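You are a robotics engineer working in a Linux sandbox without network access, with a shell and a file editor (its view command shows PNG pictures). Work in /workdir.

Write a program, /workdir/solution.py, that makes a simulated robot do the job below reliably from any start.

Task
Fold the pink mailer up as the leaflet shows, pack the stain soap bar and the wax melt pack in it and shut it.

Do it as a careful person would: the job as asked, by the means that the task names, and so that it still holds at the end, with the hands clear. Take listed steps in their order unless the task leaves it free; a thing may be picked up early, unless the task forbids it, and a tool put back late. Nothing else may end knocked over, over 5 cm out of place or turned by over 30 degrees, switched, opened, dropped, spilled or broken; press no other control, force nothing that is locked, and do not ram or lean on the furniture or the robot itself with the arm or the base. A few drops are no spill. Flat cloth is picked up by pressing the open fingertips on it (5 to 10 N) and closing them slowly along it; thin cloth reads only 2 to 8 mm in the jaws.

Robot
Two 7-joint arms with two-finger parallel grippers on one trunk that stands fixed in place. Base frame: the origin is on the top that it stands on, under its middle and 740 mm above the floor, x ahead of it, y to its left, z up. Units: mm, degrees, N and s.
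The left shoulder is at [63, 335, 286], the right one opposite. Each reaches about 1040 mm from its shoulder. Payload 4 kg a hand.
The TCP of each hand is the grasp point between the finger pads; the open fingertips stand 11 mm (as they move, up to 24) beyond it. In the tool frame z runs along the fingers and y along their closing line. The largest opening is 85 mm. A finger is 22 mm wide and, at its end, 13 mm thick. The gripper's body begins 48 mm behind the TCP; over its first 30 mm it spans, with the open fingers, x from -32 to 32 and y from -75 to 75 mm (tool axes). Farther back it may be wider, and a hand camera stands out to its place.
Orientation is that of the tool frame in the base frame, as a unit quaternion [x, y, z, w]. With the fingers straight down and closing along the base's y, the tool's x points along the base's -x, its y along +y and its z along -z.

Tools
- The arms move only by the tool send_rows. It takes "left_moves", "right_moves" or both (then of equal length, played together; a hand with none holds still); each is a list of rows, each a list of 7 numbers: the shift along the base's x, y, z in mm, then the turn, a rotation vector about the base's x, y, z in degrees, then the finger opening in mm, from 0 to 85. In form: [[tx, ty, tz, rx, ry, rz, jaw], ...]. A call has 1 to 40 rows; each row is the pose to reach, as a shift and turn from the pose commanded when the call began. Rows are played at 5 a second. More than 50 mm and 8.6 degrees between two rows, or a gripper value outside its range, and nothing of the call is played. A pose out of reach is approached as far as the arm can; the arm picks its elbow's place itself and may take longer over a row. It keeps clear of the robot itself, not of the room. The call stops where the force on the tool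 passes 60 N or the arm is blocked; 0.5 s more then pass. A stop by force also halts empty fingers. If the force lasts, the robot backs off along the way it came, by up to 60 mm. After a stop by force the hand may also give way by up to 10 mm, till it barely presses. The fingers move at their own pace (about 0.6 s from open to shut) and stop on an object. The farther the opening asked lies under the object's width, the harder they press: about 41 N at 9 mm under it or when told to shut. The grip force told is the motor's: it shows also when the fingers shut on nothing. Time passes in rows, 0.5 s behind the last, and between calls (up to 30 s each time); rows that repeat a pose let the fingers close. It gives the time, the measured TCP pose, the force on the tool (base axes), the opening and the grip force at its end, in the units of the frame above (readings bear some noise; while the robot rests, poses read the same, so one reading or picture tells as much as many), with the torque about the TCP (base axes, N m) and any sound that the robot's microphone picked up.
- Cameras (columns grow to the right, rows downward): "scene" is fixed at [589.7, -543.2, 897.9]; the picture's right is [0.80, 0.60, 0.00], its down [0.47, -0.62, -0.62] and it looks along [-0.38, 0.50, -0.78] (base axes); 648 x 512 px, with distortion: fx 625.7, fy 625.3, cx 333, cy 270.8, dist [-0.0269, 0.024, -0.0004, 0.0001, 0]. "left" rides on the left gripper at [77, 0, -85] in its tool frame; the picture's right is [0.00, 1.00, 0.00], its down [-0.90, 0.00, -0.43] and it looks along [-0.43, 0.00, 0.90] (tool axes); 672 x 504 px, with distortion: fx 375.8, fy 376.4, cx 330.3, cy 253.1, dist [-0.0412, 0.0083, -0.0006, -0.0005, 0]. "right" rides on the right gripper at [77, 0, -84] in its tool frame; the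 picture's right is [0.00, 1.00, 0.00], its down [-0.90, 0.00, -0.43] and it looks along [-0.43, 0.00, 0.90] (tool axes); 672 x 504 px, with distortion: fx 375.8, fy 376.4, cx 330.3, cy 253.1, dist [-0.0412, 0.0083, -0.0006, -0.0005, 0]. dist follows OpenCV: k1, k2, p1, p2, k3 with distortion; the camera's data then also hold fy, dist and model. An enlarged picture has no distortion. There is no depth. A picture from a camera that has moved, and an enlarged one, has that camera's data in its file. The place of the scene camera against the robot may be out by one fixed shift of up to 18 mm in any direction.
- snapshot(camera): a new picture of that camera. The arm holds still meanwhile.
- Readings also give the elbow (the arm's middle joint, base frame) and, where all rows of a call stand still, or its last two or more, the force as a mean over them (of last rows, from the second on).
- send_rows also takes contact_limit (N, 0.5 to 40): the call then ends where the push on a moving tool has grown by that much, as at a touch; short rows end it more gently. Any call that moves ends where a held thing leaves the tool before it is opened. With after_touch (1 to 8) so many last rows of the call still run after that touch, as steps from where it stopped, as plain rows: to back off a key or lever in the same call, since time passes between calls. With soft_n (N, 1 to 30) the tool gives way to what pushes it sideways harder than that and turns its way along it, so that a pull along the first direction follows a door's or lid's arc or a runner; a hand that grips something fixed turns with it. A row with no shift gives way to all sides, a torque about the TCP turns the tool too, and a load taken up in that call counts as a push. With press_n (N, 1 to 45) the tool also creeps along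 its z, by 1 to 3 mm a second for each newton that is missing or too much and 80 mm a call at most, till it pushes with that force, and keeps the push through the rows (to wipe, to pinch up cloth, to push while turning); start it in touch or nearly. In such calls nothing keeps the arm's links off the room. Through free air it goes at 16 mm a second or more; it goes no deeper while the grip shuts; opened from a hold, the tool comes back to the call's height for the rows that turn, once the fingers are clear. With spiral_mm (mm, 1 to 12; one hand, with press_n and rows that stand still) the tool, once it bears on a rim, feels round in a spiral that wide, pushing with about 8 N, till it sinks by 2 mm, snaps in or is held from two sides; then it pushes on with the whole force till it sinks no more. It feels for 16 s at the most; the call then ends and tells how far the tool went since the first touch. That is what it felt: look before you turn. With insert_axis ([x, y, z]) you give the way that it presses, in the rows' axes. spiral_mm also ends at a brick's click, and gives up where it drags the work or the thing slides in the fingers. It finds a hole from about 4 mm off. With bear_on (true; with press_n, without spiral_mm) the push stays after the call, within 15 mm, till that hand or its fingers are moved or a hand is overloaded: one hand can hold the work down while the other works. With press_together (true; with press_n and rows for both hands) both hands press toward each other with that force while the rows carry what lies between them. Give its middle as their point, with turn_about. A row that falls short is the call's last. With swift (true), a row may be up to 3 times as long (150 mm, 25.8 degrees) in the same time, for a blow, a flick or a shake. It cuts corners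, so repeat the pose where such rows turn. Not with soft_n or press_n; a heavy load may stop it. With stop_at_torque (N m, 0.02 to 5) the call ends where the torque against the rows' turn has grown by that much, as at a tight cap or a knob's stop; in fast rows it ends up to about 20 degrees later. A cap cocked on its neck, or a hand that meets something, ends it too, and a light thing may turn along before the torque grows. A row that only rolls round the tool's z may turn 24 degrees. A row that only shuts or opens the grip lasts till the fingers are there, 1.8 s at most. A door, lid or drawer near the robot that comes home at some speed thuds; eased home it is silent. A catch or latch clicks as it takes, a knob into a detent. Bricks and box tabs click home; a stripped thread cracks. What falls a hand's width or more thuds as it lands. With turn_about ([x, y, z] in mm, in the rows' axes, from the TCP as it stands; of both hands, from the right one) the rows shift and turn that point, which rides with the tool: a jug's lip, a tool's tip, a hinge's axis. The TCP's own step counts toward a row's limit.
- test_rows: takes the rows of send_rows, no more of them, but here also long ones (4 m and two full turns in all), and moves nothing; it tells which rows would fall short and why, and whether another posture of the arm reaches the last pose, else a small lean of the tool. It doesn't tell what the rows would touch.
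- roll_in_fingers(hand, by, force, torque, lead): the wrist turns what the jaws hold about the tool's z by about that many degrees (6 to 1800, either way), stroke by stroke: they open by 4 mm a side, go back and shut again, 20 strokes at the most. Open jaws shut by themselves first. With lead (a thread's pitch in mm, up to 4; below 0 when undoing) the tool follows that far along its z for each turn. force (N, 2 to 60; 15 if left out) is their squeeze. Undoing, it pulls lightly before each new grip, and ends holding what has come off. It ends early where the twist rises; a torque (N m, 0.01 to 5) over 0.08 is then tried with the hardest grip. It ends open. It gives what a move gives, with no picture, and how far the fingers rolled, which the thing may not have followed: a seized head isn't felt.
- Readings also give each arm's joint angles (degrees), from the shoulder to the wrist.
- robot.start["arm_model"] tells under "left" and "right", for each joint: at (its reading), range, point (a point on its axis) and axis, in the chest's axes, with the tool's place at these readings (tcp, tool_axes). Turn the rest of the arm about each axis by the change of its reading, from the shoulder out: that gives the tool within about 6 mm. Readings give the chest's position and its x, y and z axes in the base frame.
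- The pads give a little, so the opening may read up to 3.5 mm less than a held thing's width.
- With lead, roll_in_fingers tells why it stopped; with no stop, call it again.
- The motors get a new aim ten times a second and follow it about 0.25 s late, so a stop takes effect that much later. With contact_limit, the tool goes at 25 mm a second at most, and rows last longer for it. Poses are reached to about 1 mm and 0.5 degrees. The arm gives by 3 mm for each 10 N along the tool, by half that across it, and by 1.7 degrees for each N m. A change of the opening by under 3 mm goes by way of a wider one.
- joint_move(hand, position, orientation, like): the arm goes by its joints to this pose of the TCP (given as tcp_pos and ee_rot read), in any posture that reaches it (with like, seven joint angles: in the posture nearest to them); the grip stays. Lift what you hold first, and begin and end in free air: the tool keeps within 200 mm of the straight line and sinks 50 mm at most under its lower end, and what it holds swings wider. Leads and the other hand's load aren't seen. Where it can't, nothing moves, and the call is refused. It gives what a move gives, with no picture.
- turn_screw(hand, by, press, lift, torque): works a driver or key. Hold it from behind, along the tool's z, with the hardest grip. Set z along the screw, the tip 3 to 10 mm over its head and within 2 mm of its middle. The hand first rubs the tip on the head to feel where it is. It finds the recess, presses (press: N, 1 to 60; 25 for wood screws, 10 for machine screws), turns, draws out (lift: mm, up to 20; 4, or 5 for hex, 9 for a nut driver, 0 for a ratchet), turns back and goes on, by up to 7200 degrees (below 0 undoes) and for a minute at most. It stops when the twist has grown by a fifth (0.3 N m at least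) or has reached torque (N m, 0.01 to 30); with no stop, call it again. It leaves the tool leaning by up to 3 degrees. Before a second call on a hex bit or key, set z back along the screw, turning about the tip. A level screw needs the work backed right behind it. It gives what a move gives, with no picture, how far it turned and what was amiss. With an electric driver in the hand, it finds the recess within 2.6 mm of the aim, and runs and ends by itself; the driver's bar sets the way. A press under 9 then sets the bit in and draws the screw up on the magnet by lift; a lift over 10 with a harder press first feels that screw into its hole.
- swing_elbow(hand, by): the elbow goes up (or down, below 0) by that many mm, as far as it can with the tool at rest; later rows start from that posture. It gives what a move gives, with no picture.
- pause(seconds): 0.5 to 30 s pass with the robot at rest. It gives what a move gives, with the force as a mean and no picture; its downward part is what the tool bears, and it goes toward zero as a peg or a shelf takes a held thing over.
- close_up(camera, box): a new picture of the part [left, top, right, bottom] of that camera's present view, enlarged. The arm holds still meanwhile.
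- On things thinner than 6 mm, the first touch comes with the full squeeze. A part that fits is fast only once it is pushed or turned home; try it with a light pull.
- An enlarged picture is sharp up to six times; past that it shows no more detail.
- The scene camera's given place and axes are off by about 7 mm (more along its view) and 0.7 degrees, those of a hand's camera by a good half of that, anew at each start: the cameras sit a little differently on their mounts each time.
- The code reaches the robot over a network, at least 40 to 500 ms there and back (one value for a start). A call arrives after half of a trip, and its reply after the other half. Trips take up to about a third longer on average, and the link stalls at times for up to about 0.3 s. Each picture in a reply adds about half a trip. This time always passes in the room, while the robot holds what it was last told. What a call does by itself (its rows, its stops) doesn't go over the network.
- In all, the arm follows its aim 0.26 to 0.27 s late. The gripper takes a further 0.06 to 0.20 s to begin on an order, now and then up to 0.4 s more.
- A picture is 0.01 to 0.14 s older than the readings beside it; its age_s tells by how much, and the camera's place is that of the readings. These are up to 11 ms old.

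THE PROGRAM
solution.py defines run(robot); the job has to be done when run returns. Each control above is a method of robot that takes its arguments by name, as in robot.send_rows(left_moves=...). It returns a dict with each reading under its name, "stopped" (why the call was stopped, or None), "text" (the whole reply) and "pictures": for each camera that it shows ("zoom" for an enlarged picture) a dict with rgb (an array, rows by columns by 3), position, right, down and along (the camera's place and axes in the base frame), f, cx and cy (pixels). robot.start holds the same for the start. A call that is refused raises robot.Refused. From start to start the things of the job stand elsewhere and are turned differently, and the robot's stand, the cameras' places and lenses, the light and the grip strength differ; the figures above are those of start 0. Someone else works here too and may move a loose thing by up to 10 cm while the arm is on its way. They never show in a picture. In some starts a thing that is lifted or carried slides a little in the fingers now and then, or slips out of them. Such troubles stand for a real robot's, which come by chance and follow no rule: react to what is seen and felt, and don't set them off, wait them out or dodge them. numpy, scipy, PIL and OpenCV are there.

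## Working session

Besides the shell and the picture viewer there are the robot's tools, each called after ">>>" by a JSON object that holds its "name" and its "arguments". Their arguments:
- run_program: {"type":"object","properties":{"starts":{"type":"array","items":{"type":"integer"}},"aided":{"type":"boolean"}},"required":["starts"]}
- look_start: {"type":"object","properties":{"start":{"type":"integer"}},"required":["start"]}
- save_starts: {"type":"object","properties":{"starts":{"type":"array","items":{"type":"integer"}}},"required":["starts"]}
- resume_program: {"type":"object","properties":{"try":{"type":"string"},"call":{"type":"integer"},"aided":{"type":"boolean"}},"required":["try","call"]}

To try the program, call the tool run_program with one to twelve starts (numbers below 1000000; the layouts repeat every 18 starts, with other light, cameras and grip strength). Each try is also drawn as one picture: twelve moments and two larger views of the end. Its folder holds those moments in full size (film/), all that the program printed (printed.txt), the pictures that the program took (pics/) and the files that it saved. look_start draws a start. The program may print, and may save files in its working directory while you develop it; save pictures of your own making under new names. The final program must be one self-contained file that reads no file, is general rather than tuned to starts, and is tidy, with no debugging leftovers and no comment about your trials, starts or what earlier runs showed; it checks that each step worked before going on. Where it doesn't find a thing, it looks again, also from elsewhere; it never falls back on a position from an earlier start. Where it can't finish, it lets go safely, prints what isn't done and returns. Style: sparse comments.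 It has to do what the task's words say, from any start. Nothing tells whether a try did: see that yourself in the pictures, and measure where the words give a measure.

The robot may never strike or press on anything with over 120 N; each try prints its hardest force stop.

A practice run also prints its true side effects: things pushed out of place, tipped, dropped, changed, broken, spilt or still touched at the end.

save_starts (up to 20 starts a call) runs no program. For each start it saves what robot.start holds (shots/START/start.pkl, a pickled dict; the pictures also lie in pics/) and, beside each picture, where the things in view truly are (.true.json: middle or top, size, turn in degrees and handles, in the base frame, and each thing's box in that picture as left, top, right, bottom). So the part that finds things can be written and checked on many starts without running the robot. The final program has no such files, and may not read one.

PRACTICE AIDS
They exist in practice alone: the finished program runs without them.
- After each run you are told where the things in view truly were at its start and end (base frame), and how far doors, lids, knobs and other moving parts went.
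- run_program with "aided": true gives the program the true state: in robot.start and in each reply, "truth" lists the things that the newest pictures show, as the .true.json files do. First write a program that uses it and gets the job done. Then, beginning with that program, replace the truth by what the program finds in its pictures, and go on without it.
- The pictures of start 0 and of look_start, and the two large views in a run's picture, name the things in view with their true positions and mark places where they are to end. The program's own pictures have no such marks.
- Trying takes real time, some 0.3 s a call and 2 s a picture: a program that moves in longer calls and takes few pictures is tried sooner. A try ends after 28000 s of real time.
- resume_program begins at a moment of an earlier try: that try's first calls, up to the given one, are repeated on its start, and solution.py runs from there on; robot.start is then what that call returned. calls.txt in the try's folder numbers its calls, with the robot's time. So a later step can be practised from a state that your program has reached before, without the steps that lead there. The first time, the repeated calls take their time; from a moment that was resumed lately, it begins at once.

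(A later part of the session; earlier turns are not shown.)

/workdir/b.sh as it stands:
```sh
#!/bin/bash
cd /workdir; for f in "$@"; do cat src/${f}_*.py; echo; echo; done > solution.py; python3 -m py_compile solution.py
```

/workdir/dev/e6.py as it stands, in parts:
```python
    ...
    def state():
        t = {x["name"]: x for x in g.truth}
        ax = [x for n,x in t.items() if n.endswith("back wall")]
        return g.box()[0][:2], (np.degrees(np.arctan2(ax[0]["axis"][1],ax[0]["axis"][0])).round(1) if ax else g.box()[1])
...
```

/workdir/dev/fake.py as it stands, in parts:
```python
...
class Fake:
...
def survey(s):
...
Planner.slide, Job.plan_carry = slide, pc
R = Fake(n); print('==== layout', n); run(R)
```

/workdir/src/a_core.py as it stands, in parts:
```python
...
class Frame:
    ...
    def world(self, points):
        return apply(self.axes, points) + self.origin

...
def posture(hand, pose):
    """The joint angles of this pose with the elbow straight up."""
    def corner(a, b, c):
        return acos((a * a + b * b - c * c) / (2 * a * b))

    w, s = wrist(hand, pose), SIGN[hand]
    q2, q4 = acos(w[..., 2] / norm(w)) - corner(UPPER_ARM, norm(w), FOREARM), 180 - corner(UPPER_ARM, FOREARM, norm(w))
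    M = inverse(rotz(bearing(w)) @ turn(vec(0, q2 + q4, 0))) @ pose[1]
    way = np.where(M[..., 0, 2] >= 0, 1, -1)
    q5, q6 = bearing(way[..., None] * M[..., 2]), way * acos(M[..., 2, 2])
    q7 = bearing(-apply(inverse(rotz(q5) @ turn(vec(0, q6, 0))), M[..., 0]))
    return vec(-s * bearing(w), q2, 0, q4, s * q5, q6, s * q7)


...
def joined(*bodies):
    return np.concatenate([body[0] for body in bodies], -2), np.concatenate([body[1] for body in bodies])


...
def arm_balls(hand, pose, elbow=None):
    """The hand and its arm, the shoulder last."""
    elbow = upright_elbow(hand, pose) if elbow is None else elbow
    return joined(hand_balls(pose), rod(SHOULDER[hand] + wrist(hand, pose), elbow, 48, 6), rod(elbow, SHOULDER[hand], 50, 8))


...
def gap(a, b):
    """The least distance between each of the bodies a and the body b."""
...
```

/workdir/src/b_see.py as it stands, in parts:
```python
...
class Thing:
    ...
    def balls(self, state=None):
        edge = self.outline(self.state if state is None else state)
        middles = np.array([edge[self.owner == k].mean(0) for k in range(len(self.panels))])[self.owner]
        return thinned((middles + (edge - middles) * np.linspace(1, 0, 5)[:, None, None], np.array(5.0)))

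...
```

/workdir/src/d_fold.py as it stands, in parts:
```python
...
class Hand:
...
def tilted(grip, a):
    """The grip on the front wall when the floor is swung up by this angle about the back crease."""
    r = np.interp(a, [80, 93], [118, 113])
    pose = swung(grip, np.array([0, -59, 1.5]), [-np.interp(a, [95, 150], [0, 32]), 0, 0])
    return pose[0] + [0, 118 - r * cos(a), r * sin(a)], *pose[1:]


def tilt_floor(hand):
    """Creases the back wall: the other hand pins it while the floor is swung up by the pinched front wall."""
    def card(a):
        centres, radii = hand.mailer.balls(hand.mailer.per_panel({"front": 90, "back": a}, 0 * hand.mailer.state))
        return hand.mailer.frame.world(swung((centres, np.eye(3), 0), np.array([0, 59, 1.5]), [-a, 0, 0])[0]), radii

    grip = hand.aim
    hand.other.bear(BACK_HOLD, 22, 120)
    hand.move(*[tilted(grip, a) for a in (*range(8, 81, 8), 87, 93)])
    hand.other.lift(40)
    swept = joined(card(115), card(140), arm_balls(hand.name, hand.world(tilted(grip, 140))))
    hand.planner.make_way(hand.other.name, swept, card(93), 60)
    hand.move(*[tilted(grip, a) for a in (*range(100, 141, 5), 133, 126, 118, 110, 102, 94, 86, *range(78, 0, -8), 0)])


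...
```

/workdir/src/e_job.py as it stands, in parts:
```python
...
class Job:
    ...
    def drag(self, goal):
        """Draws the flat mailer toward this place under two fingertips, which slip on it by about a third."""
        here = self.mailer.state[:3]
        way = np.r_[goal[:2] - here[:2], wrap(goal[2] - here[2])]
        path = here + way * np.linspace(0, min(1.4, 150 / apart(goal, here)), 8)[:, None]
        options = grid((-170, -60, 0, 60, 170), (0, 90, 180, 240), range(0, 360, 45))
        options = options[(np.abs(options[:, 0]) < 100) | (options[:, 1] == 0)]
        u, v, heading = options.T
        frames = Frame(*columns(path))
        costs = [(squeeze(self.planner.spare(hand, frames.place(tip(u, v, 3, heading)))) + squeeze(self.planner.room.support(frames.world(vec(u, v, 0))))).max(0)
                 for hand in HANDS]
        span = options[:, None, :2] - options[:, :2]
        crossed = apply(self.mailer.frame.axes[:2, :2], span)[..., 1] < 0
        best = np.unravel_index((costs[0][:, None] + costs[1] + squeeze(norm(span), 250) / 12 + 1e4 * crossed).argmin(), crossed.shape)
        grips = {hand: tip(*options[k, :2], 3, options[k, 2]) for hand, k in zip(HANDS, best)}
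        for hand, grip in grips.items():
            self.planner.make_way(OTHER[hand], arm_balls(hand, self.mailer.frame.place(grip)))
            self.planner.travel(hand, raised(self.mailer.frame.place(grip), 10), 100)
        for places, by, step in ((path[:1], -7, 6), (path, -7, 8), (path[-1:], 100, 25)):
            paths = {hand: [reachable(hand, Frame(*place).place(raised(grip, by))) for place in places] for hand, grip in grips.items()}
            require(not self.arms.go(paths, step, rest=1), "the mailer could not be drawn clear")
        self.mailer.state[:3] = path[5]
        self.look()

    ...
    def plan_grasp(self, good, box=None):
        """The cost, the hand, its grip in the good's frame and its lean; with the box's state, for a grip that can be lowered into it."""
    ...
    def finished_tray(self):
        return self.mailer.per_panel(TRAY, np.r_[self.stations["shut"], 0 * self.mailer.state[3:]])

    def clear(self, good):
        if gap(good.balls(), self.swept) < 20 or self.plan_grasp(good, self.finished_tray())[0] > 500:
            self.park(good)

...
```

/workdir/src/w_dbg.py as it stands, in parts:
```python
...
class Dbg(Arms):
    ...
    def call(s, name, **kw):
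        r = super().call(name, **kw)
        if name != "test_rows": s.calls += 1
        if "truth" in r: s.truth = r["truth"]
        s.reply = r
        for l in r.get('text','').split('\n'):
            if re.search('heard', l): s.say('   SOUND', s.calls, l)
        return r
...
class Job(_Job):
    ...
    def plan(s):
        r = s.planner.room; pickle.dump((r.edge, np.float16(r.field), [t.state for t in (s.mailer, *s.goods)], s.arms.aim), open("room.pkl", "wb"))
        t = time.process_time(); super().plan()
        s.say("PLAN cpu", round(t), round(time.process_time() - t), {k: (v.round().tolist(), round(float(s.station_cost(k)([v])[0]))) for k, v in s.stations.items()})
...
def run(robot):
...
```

```bash
cd /workdir && sed -i "s/if re.search('heard', l): s.say/if re.search('heard', l) and 'clock' in r.get('text', ''): s.say/" src/w_dbg.py && grep -v SOUND /tmp/fake/9/log.txt | sed -n 38,62p | cut -c1-170
```

```text
#30 t62 r tip[421,-51,10] e[0.0,0.0,0.0] F[-0.1,0.4,-0.6] w3 q[38,41,0,104,0,35,58] 
   route l spare 14 rows 21 top 204 cpu 0.4
#31 t67 l tip[259,16,15] e[0.0,0.0,0.0] F[-0.1,0.1,-0.3] w3 q[76,35,0,140,-64,-22,153] 
#32 t68 l tip[259,16,-3] e[0.0,0.0,0.0] F[-0.1,0.1,-0.3] w3 q[76,39,0,140,-56,-24,144] 
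#33 t69 l tip[259,16,-3] e[0.0,0.0,0.0] F[-0.1,0.1,-0.3] w3 q[76,39,0,140,-56,-24,144] 
#34 t72 r tip[298,-65,123] e[0.0,0.0,0.0] F[-0.1,0.4,-0.6] w3 q[48,19,0,117,0,44,48] 
#35 t74 l tip[259,16,51] e[0.0,0.0,0.0] F[-0.1,0.1,-0.3] w3 q[76,28,0,138,-86,-20,176] 
   route l spare 1 rows 11 top 174 cpu 0.4
#36 t77 l tip[473,3,150] e[0.0,0.0,0.0] F[-0.1,0.1,-0.3] w3 q[39,36,0,81,0,63,122] 
#37 t82 r tip[421,-51,10] e[0.0,0.0,0.0] F[-0.1,0.4,-0.6] w3 q[38,41,0,104,0,35,58] 
###### square_walls [] 37
   route l spare 5 rows 5 top 372 cpu 0.4
#38 t86 l tip[501,94,157] e[0.0,0.0,0.0] F[-0.1,0.1,-0.3] w3 q[28,32,0,87,0,61,137] 
#39 t87 r tip[359,-30,10] e[0.0,0.0,0.0] F[-0.1,0.4,-0.6] w3 q[45,39,0,111,0,31,45] 
#40 t92 l tip[300,182,15] e[0.0,0.0,0.0] F[-0.1,0.1,-0.3] w3 q[21,31,0,135,-30,20,8] 
#41 t94 l tip[300,182,-7] e[0.0,0.0,0.0] F[-0.1,0.1,-0.3] w3 q[21,35,0,136,-38,16,17] 
#42 t95 l tip[300,182,-7] e[0.0,0.0,0.0] F[-0.1,0.1,-0.3] w3 q[21,35,0,136,-38,16,17] 
#43 t96 r tip[359,-30,23] e[0.0,0.0,0.0] F[-0.1,0.4,-0.6] w85.0 q[45,39,0,111,0,31,45] 
#44 t97 r tip[359,-30,113] e[0.0,0.0,0.0] F[-0.1,0.4,-0.6] w85.0 q[45,29,0,106,0,45,45] 
#45 t100 r tip[325,-190,120] e[0.0,0.0,0.0] F[-0.1,0.4,-0.6] w3 q[17,18,0,122,-14,48,-6] 
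#46 t102 r tip[300,-182,15] e[0.0,0.0,0.0] F[-0.1,0.4,-0.6] w3 q[21,31,0,135,-30,20,8] 
#47 t103 r tip[300,-182,-7] e[0.0,0.0,0.0] F[-0.1,0.4,-0.6] w3 q[21,35,0,136,-38,16,17] 
#48 t104 r tip[300,-182,-7] e[0.0,0.0,0.0] F[-0.1,0.4,-0.6] w3 q[21,35,0,136,-38,16,17] 
#49 t106 l tip[300,182,37] e[0.0,0.0,0.0] F[-0.1,0.1,-0.3] w3 q[21,26,0,134,-24,24,2] 
#50 t107 l tip[325,190,120] e[0.0,0.0,0.0] F[-0.1,0.1,-0.3] w3 q[17,18,0,122,-14,48,-6] 
```

```bash
cd /workdir; grep -n "BACK_HOLD" -B8 -A12 src_ctx9/x_aided.py src_ctx8/*.py | head -90 | cut -c1-220
```

```text
src_ctx8/d_fold.py-1-# ---------------------------------------------------------------- folding
src_ctx8/d_fold.py-2-
src_ctx8/d_fold.py-3-LID_HINGE = np.array([0, 60, 63.5])
src_ctx8/d_fold.py-4-FLAP_HINGE = LID_HINGE + 115 * UP
src_ctx8/d_fold.py-5-LOOKOUT = tip(190, -25, 120, -90, (8, -10))
src_ctx8/d_fold.py-6-STRIP_HOLD = tip(182, 0, 3, -90, (8, -6))
src_ctx8/d_fold.py-7-FLOOR_HOLD = tip(45, -2, 3, -90, (12, -8))
src_ctx8/d_fold.py:8:BACK_HOLD = tip(55, 95, 3, 100, (12, 22))
src_ctx8/d_fold.py-9-
src_ctx8/d_fold.py-10-
src_ctx8/d_fold.py-11-def table_poses(rows):
src_ctx8/d_fold.py-12-    return [tip(u, v, z, heading, lean) for u, v, z, heading, *lean in rows]
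src_ctx8/d_fold.py-13-
src_ctx8/d_fold.py-14-
src_ctx8/d_fold.py-15-def bend_up(hand, at, length, past, height, pushes):
src_ctx8/d_fold.py-16-    """Lifts a flat flap by its edge and bends it past upright. at(d, z) puts the finger's face d out from its crease."""
src_ctx8/d_fold.py-17-    def arc(*steps):
src_ctx8/d_fold.py-18-        return [at((length - overlap * share) * cos(a), (length - overlap * share) * sin(a)) for a, share in steps]
src_ctx8/d_fold.py-19-
src_ctx8/d_fold.py-20-    outward = at(1, 0)[0] - at(0, 0)[0]
--
src_ctx8/d_fold.py-58-    grip = hand.aim
src_ctx8/d_fold.py-59-    crease = np.array([0, -59, 1.5])
src_ctx8/d_fold.py-60-
src_ctx8/d_fold.py-61-    def at(a):
src_ctx8/d_fold.py-62-        r = np.interp(a, [80, 93], [118, 113])
src_ctx8/d_fold.py-63-        pose = swung(grip, crease, [-np.interp(a, [95, 150], [0, 32]), 0, 0])
src_ctx8/d_fold.py-64-        return pose[0] + [0, 118 - r * cos(a), r * sin(a)], *pose[1:]
src_ctx8/d_fold.py-65-
src_ctx8/d_fold.py:66:    hand.other.bear(BACK_HOLD, 22, 120)
src_ctx8/d_fold.py-67-    hand.move(*map(at, [*range(8, 81, 8), 87, 93]))
src_ctx8/d_fold.py-68-    hand.other.lift(40)
src_ctx8/d_fold.py-69-    hand.other.travel(tip(270, 70, 150, -120, (5, -8)), 60)
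src_ctx8/d_fold.py-70-    hand.move(*map(at, [*range(100, 141, 5), 133, 126, 118, 110, 102, 94, 86, *range(78, 0, -8), 0]))
src_ctx8/d_fold.py-71-
src_ctx8/d_fold.py-72-
src_ctx8/d_fold.py-73-def overbend_back(hand, angle):
src_ctx8/d_fold.py-74-    """Pushes the standing lid forward and the back wall far over, so that it rests upright."""
src_ctx8/d_fold.py-75-    def at(u, v, z, lean=0):
src_ctx8/d_fold.py-76-        return tip(u, v, z, -90, (0, lean))
src_ctx8/d_fold.py-77-
src_ctx8/d_fold.py-78-    edge = 59 + 234 * cos(angle), 234 * sin(angle)
```

```bash
cd /workdir && grep -n "tilt\|TILT\|P1\|def raise_back" -A3 src_ctx9/x_aided.py | head -40 | cut -c1-200; grep -n "######" runs/072_start9/log.txt | head -8; sed -n 30,50p runs/072_start9/log.txt | cut -c1-150
```

```text
72:        tilt_floor(hand)
73-        self.carry(hand, WORK)
74-        self.look("work", hand.other)
75-        hand.other.bear(STRIP_HOLD, 38, 120)
--
159:            if t: g.say(name, self.mailer.frame.local(t["centre"]).round(), t["yaw"], t["tilt"])
160-
161-    def lid(self):
162-        hold = tip(95, -35, 68, -90, (8, -30))
1:###### front 0
26:###### back 30
62:###### ears 73
88:###### side1 102
139:###### side2 161
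197:###### pack 224
228:###### lid 258
268:###### shut 305
#36 t70 r tip[-56,95,7] e[-0.5,-1.1,9.0] F[-2.9,0.2,20.8] w0.0 q[43,45,-38,138,112,45,-8] 
#37 t71 r tip[-56,95,6] e[-0.5,-1.1,8.9] F[-3.4,1.0,21.8] w0.0 q[43,45,-38,138,113,45,-8] 
#38 t72 r tip[-56,95,6] e[2.5,-0.6,0.0] F[-0.1,-0.3,21.0] w0.0 q[43,45,-38,139,113,46,-9] 
#39 t75 l tip[20,22,130] e[3.5,-1.7,7.6] F[4.0,1.3,17.7] w3.1 q[12,23,-43,117,23,47,21] F=1 B=91
#40 t77 r tip[-64,-15,51] e[-2.8,-0.3,-8.9] F[0.1,-0.6,-0.1] w0.0 q[41,35,-39,137,98,38,5] 
#41 t83 r tip[-199,-184,151] e[-0.5,-0.4,0.9] F[-0.4,-0.6,-0.1] w0.0 q[-28,17,-53,123,7,52,1] 
#42 t89 l tip[29,-59,11] e[-0.9,1.0,1.0] F[1.0,0.5,3.5] w3.0 q[7,49,-43,105,47,45,15] F=91 B=55
#43 t91 l tip[29,-59,12] e[-0.4,-1.2,2.5] F[0.3,-1.2,6.0] w3.0 q[19,47,-41,110,46,42,2] 
#44 t93 r tip[-191,-24,120] e[-0.8,-0.3,-0.5] F[0.0,-0.1,-0.2] w0.0 q[-15,24,-41,121,5,47,-28] 
  == work #47 B=55 F=90 [296.0, -0.2] 90.0 tilt 0
#48 t95 r tip[-183,0,15] e[-1.0,0.0,-0.3] F[-0.9,0.4,0.5] w0.0 q[0,34,-27,135,16,18,-38] 
#49 t97 r tip[-183,0,3] e[-0.7,-0.2,9.8] F[-0.5,4.7,29.1] w0.0 q[2,36,-24,136,17,14,-39] 
#50 t98 r tip[-183,0,3] e[-0.7,-0.1,9.7] F[-1.1,4.9,37.3] w0.0 q[2,36,-24,136,17,14,-39] 
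#51 t100 r tip[-183,0,3] e[0.7,-3.5,-0.1] F[-0.4,0.8,37.0] w0.0 q[3,35,-24,136,18,13,-40] 
#52 t102 l tip[29,-59,25] e[-0.1,-1.2,2.0] F[-0.1,-0.6,-0.1] w84.9 q[18,47,-41,110,46,42,3] F=48
#53 t103 l tip[28,-59,94] e[-1.0,-0.5,1.1] F[0.2,-0.2,-0.2] w84.9 q[14,40,-48,107,38,50,9] F=41
#54 t107 l tip[189,-25,120] e[-0.5,0.3,-0.3] F[0.6,0.1,-0.2] w0.0 q[-13,23,-38,121,4,46,-26] 
  == released #57  [296.0, 0.0] 90.0 tilt 0
#58 t111 l tip[66,225,217] e[0.6,0.7,0.8] F[0.7,0.5,-0.7] w0.0 q[-15,-23,-77,119,-24,68,-52] 
#59 t112 l tip[65,224,170] e[-0.4,-0.7,0.8] F[0.5,-0.8,0.3] w0.0 q[-25,-24,-88,125,-28,59,-47] 
#60 t117 l tip[19,-15,110] e[-0.6,-0.0,-0.5] F[-1.0,0.5,0.6] w0.0 q[-70,-38,-111,121,-36,34,-22] L=4 B=125
```

```bash
cd /workdir && python3 - <<'E'
import re
p='src/a_core.py'; s=open(p).read()
s=s.replace("way = np.where(M[..., 0, 2] >= 0, 1, -1)","way = np.where(M[..., 0, 2] > -np.abs(M[..., 1, 2]), 1, -1)")
open(p,'w').write(s)
p='src/d_fold.py'; s=open(p).read()
s=s.replace("""    swept = joined(card(115), card(140), arm_balls(hand.name, hand.world(tilted(grip, 140))))
""","""    swept = joined(*[joined(card(a), arm_balls(hand.name, hand.world(tilted(grip, a)))) for a in range(0, 141, 20)])
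""")
open(p,'w').write(s)
E
cat > /tmp/dbg1.py <<'E'
import sys
src=open('/workdir/dev/fake.py').read().replace("R = Fake(n); print('==== layout', n); run(R)","R = Fake(n)")
exec(src)
j=Job(R); j.survey(); j.plan()
for g in j.goods:
    c,h,grip,lean=j.plan_grasp(g,j.finished_tray()); c2,h2,_,l2=j.plan_grasp(g)
    print(g.colour,g.state[:3].round(),'gap swept',round(float(gap(g.balls(),j.swept))),'pack',round(c),h.name,lean,'any',round(c2),h2.name,l2)
E
./b.sh a b c d e w; for n in 0 1 2 3 4 5 6 7 8 9 10 11 12 13 14 15 16 17; do echo -n "$n "; python3 /tmp/dbg1.py $n; done 2>&1 | cut -c1-200
```

```text
0 PLAN cpu 2 5 {'fold': ([300.0, 0.0, 90.0], 0), 'tilt': ([356.0, -37.0, 90.0], 0), 'shut': ([284.0, 12.0, 91.0], 21)}
green [ 91. 199.   8.] gap swept 51 pack 286 right 25.0 any 133 right 30.0
purple [ 199. -401.  131.] gap swept 51 pack 61 right 20.0 any 61 right 20.0
1 PLAN cpu 1 5 {'fold': ([296.0, 214.0, 71.0], 497), 'tilt': ([301.0, 192.0, 114.0], 10), 'shut': ([278.0, 61.0, 90.0], 93)}
green [ 220. -491.  170.] gap swept 995 pack 69 right 20.0 any 69 right 20.0
purple [  11.  214. -128.] gap swept -8 pack 492 right 10.0 any 191 right 10.0
2 PLAN cpu 2 5 {'fold': ([300.0, 0.0, 90.0], 0), 'tilt': ([356.0, -37.0, 90.0], 0), 'shut': ([284.0, 12.0, 91.0], 21)}
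green [ 81. 579. 163.] gap swept 111 pack 72 left 20.0 any 72 left 20.0
purple [ 122.  -31. -111.] gap swept -7 pack 1337 right 20.0 any 318 right 35.0
3 PLAN cpu 2 7 {'fold': ([300.0, 0.0, 90.0], 0), 'tilt': ([356.0, -37.0, 90.0], 0), 'shut': ([284.0, 12.0, 91.0], 21)}
green [213. 535. 166.] gap swept 20 pack 73 left 20.0 any 73 left 20.0
purple [  90.  -93. -126.] gap swept -8 pack 156 left 25.0 any 131 left 30.0
4 PLAN cpu 2 6 {'fold': ([300.0, 0.0, 90.0], 0), 'tilt': ([356.0, -37.0, 90.0], 0), 'shut': ([284.0, 12.0, 91.0], 21)}
green [224. 435. 175.] gap swept 71 pack 65 left 20.0 any 65 left 20.0
purple [ 269. -300. -173.] gap swept 2 pack 68 right 20.0 any 68 right 20.0
5 PLAN cpu 2 7 {'fold': ([300.0, 0.0, 90.0], 0), 'tilt': ([356.0, -37.0, 90.0], 0), 'shut': ([284.0, 12.0, 91.0], 21)}
green [188. 330. 162.] gap swept 8 pack 63 left 25.0 any 63 left 25.0
purple [ 214. -266.   76.] gap swept 4 pack 140 left 15.0 any 67 right 25.0
6   carry tilt right 180 [882, 3370, 3351, 896]
PLAN cpu 1 8 {'fold': ([336.0, -358.0, 135.0], 574), 'tilt': ([417.0, -284.0, 135.0], 1), 'shut': ([226.0, -218.0, 99.0], 708)}
green [ 497. -502.   24.] gap swept -16 pack 106 right 20.0 any 106 right 20.0
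purple [ 120. -111.  130.] gap swept -6 pack 3977 right 10.0 any 105 left 20.0
7   carry tilt right 180 [313, 680, 1014, 313]
PLAN cpu 1 9 {'fold': ([313.0, -255.0, 101.0], 14), 'tilt': ([313.0, -255.0, 51.0], 0), 'shut': ([281.0, -292.0, 76.0], 439)}
green [ 143. -221. -158.] gap swept -8 pack 3702 left 10.0 any 64 right 25.0
purple [239. 470.  -9.] gap swept 95 pack 429 left 10.0 any 139 left -5.0
8 PLAN cpu 9 8 {'fold': ([293.0, -0.0, 90.0], 0), 'tilt': ([356.0, -37.0, 90.0], 0), 'shut': ([284.0, 12.0, 91.0], 21)}
green [170. 616.  94.] gap swept 995 pack 81 left 20.0 any 81 left 20.0
purple [ 290. -133.   52.] gap swept -15 pack 1219 right 10.0 any 81 right 20.0
9 PLAN cpu 8 7 {'fold': ([300.0, 0.0, 90.0], 0), 'tilt': ([356.0, -37.0, 90.0], 0), 'shut': ([284.0, 12.0, 91.0], 21)}
green [178. 354. -17.] gap swept 23 pack 78 left 25.0 any 72 left 30.0
purple [  69. -220.  -32.] gap swept 10 pack 173 left 20.0 any 173 left 20.0
10 PLAN cpu 6 7 {'fold': ([300.0, 0.0, 90.0], 0), 'tilt': ([356.0, -37.0, 90.0], 0), 'shut': ([284.0, 12.0, 91.0], 21)}
green [ 166.  394. -157.] gap swept 33 pack 63 left 25.0 any 63 left 25.0
purple [  89. -202.   -3.] gap swept 1 pack 130 left 25.0 any 130 left 25.0
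11 PLAN cpu 1 7 {'fold': ([291.0, 33.0, 89.0], 0), 'tilt': ([357.0, 35.0, 89.0], 0), 'shut': ([292.0, 30.0, 92.0], 26)}
green [678. 457. 158.] gap swept 44 pack 135 left 20.0 any 135 left 20.0
purple [310. -65. 175.] gap swept -11 pack 659 right 10.0 any 89 right 20.0
12 PLAN cpu 10 11 {'fold': ([293.0, -0.0, 90.0], 0), 'tilt': ([356.0, -37.0, 90.0], 0), 'shut': ([284.0, 12.0, 91.0], 21)}
green [110. 158. 162.] gap swept 12 pack 112 right 20.0 any 64 left 20.0
purple [  33. -548.   13.] gap swept 995 pack 100 right 10.0 any 100 right 10.0
13 PLAN cpu 5 6 {'fold': ([300.0, 0.0, 90.0], 0), 'tilt': ([356.0, -37.0, 90.0], 0), 'shut': ([284.0, 12.0, 91.0], 21)}
green [ 173.  252. -160.] gap swept 17 pack 112 left 25.0 any 74 left 30.0
purple [ 187. -324. -180.] gap swept 5 pack 63 right 25.0 any 63 right 25.0
14 PLAN cpu 1 6 {'fold': ([291.0, 33.0, 89.0], 0), 'tilt': ([357.0, 35.0, 89.0], 0), 'shut': ([292.0, 30.0, 92.0], 26)}
green [656. 527. 117.] gap swept 995 pack 135 left 20.0 any 135 left 20.0
purple [176. -29.  12.] gap swept -8 pack 1038 right 15.0 any 84 right 20.0
15   carry tilt right 180 [286]
PLAN cpu 4 6 {'fold': ([300.0, 0.0, 90.0], 0), 'tilt': ([356.0, -37.0, 90.0], 0), 'shut': ([284.0, 12.0, 91.0], 21)}
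green [263. 157.  77.] gap swept -9 pack 163 right 25.0 any 75 left 20.0
purple [ 119. -629. -144.] gap swept 995 pack 79 right 20.0 any 79 right 20.0
16 PLAN cpu 4 7 {'fold': ([300.0, 0.0, 90.0], 0), 'tilt': ([356.0, -37.0, 90.0], 0), 'shut': ([284.0, 12.0, 91.0], 21)}
green [181. 335. -14.] gap swept 12 pack 63 left 25.0 any 63 left 25.0
purple [ 267. -240. -178.] gap swept -8 pack 70 right 20.0 any 70 right 20.0
17 PLAN cpu 1 9 {'fold': ([296.0, 214.0, 71.0], 497), 'tilt': ([301.0, 192.0, 114.0], 10), 'shut': ([278.0, 61.0, 90.0], 93)}
green [ 229. -372.  148.] gap swept -6 pack 63 right 20.0 any 63 right 20.0
purple [190. 110.  89.] gap swept -13 pack 5896 right 25.0 any 74 left 20.0
```

```bash
cd /workdir && sed -i 's/if gap(good.balls(), self.swept) < 20 or/if gap(good.balls(), self.swept) < 8 or/' src/e_job.py && ./b.sh a b c d e w && cat > dry.sh <<'E'
#!/bin/bash
cd /workdir; export OMP_NUM_THREADS=1 OPENBLAS_NUM_THREADS=1
echo "$@" | tr ' ' '\n' | xargs -P2 -I{} sh -c 'python3 dev/fake.py {} > /tmp/fake_{}.txt 2>&1'
for n in "$@"; do grep -v "^PLAN" /tmp/fake_$n.txt | sed -e "s/[]'[]//g" -e 's/travel, travel/travel/' | cut -c1-130 | head -${N:-14}; done
E
chmod +x dry.sh; time ./dry.sh 0 1 2 3 4 5 6 7 8 9 10 11 12 13 14 15 16 17
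```

```text
==== layout 0
DONE 241 476 cpu 34
==== layout 1
  park purple   11.  214. -128.  349. -418.  219.
LETGO Failed: there was no free way for the right hand
  36 gap -4 raise_back, take, release
  37 gap -12 take, make_way, travel
  59 r d 428..631 q7 109 room -7 overbend_back, travel
  59 gap -7 overbend_back, travel
  60 r d 600..609 q7 109 room -8 square_walls, overbend_back
  60 gap -8 square_walls, overbend_back
  61 r d 592..613 q7 108 room -2 square_walls, overbend_back
  73 r d 474..548 q7 63 room -2 turn_ears, fold_ears
DONE 269 549 cpu 35
==== layout 2
  park purple  122.  -31. -111.  199. -401.  153.
DONE 251 500 cpu 30
==== layout 3
  park purple   90.  -93. -126.  65. 542.  27.
  198 gap -3 bear, travel
  199 gap -4 bend_wing, hold_corner, bear
  200 gap -4 bend_wing, hold_corner, bear
  201 gap -4 hold_corner, travel
DONE 253 520 cpu 31
==== layout 4
  park purple  269. -300. -173.  200. -401.  153.
DONE 251 493 cpu 27
==== layout 5
  park purple  214. -266.   76.  199. -401.  -26.
DONE 252 493 cpu 23
==== layout 6
  carry tilt right 180 882, 3370, 3351, 896
  5 gap -15 park, park, travel
  6 gap -14 park, park, set_down
  7 gap -16 park, park, set_down
  8 gap -15 park, set_down, grip
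  9 gap -22 park, park, set_down
  park green  497. -502.   24. 196.  -8. 126.
  10 gap -16 pick, make_way, travel
  park purple  120. -111.  130.  90. 106. 183.
  carry tilt right 180 882, 3437, 3351, 896
  36 r d 212..288 q7 81 room 63 pinch_wall, travel
  37 r d 212..214 q7 5 room 64 bring, take, pinch_wall
  39 r d 241..442 q7 107 room 63 raise_back, bring
==== layout 7
  carry tilt right 180 313, 680, 1014, 313
  park green  143. -221. -158. 561.  14.  84.
CRASH Traceback (most recent call last):
  File "<string>", line 1827, in run
  File "<string>", line 1679, in steps
  File "<string>", line 1817, in fold
  File "<string>", line 1648, in fold
  File "<string>", line 1816, in logged
  File "<string>", line 1500, in raise_front
  File "<string>", line 1370, in drag
TypeError: Dbg.go() takes 2 positional arguments but 3 were given

CRASH le "<string>", line 1679, in steps
==== layout 8
  park purple  290. -133.   52.  199. -403.  -27.
DONE 252 497 cpu 29
==== layout 9
  1 l d 378..526 q7 176 room 56 raise_front, travel
  186 gap -3 bear, travel
  187 gap -4 bend_wing, hold_corner, bear
  188 gap -4 bend_wing, hold_corner, bear
  189 gap -4 hold_corner, travel
DONE 241 481 cpu 25
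==== layout 10
  park purple   89. -202.   -3.   54. -216.   81.
DONE 252 495 cpu 24
==== layout 11
  park purple 310. -65. 175.   81. -179.   78.
DONE 247 498 cpu 21
==== layout 12
DONE 246 495 cpu 29
==== layout 13
  1 r d 276..482 q7 172 room 56 park, pick, travel
  park purple  187. -324. -180.  199. -401.  153.
DONE 251 484 cpu 19
==== layout 14
  park purple 176. -29.  12.   81. -179.   78.
  25 gap -15 take, make_way, travel
LETGO Failed: there was no free way for the right hand
LETGO Failed: there was no free way for the right hand
LETGO Failed: there was no free way for the right hand
FAILED Traceback (most recent call last):
  File "<string>", line 1827, in run
  File "<string>", line 1680, in steps
  File "<string>", line 1817, in fold
  File "<string>", line 1657, in fold
  File "<string>", line 1648, in fold
  File "<string>", line 1816, in logged
  File "<string>", line 1520, in raise_back
==== layout 15
  carry tilt right 180 286
  park green 263. 157.  77.  82. 180.  98.
  10 r d 244..547 q7 178 room 33 raise_front, travel
  13 r d 260..269 q7 180 room 73 bear, travel
  carry tilt right 180 286
  27 gap -3 pinch_wall, travel
DONE 253 507 cpu 28
==== layout 16
  park purple  267. -240. -178.  200. -401.  153.
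LETGO Failed: there was no free way for the left hand
  carry tilt right 180 744, 744, 6490, 744
DONE 255 495 cpu 30
==== layout 17
  park green  229. -372.  148.  133. -519.  179.
  park purple 190. 110.  89. 124. 472. 246.
CRASH Traceback (most recent call last):
  File "<string>", line 1827, in run
  File "<string>", line 1679, in steps
  File "<string>", line 1817, in fold
  File "<string>", line 1648, in fold
  File "<string>", line 1816, in logged
  File "<string>", line 1500, in raise_front
  File "<string>", line 1370, in drag
TypeError: Dbg.go() takes 2 positional arguments but 3 were given

CRASH le "<string>", line 1679, in steps
real	3m57.325s
user	6m33.004s
sys	0m58.182s
```

```bash
cd /workdir && sed -i 's/self.arms.go(paths, step, rest=1)/self.arms.go(paths, step=step, rest=1)/' src/e_job.py && ./b.sh a b c d e w
```

```text
(no output)
```

>>> {"name": "run_program", "arguments": {"starts": [9], "aided": true}}

```text
start 9: the program ran to its end; ended at 651 s after 350 calls; force stops 0; side effects: soap bar on the floor; wax melts is still touched; picture: runs/076_start9/film.png
truly, at the start (base frame, mm): pink mailer middle [229.0, 4.0, 2.0], turned 75.0 degrees; stain soap bar middle [178.0, 354.0, 10.0], turned -17.0 degrees; wax melt pack middle [69.0, -220.0, 10.0], turned -32.0 degrees; pink mailer left front ear middle [283.0, -136.0, 2.0], turned to -0.0 degrees (shut 90.0, open 0.0); pink mailer front wall middle [316.0, -20.0, 2.0], turned to 0.0 degrees (shut 90.0, open 0.0); pink mailer right inner wall middle [281.0, 196.0, 2.0], turned to 0.0 degrees (shut 90.0, open 0.0); pink mailer right wall top middle [272.0, 163.0, 2.0], turned to 0.0 degrees (shut 90.0, open 0.0); pink mailer right front ear middle [346.0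, 97.0, 2.0], turned to -0.0 degrees (shut 90.0, open 0.0); pink mailer left outer wall middle [195.0, -122.0, 2.0], turned to -0.0 degrees (shut 90.0, open 0.0); pink mailer left wall top middle [186.0, -155.0, 2.0], turned to 0.0 degrees (shut 90.0, open 0.0); pink mailer left inner wall middle [177.0, -188.0, 2.0], turned to 0.0 degrees (shut 90.0, open 0.0); pink mailer right outer wall middle [263.0, 129.0, 2.0], turned to -0.0 degrees (shut 90.0, open 0.0)
truly, at the end (base frame, mm): pink mailer middle [381.0, -84.0, -651.0], turned 82.0 degrees; pink mailer inside top [385.0, -84.0, -648.0], turned 82.0 degrees; wax melt pack middle [338.0, -82.0, 106.0], turned 8.0 degrees
truly, parts that move: pink mailer left front ear turns from 90 (shut) to 0 (open) degrees: -0 at the start, -4.2 to 172 on the way, 89.5 at the end; pink mailer front wall turns from 90 (shut) to 0 (open) degrees: 0 at the start, -1 to 139.2 on the way, 84.9 at the end; pink mailer right inner wall turns from 90 (shut) to 0 (open) degrees: 0 at the start, -10.2 to 110.8 on the way, 87 at the end; pink mailer right wall top turns from 90 (shut) to 0 (open) degrees: 0 at the start, -2.9 to 93.2 on the way, 92.4 at the end; pink mailer right front ear turns from 90 (shut) to 0 (open) degrees: -0 at the start, -6.9 to 137.1 on the way, 89.5 at the end; pink mailer left outer wall turns from 90 (shut) to 0 (open) degrees: -0 at the start, -0.1 to 90.4 on the way, 89.6 at the end; pink mailer left wall top turns from 90 (shut) to 0 (open) degrees: 0 at the start, -3 to 91 on the way, 82.9 at the end; pink mailer left inner wall turns from 90 (shut) to 0 (open) degrees: 0 at the start, -11 to 108.6 on the way, 96.4 at the end
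CRASH ^^^^^^^^^^^^^^^^^^^^^^^^^
    raise RuntimeError('input and output rank must be > 0')
RuntimeError: input and output rank must be > 0
```

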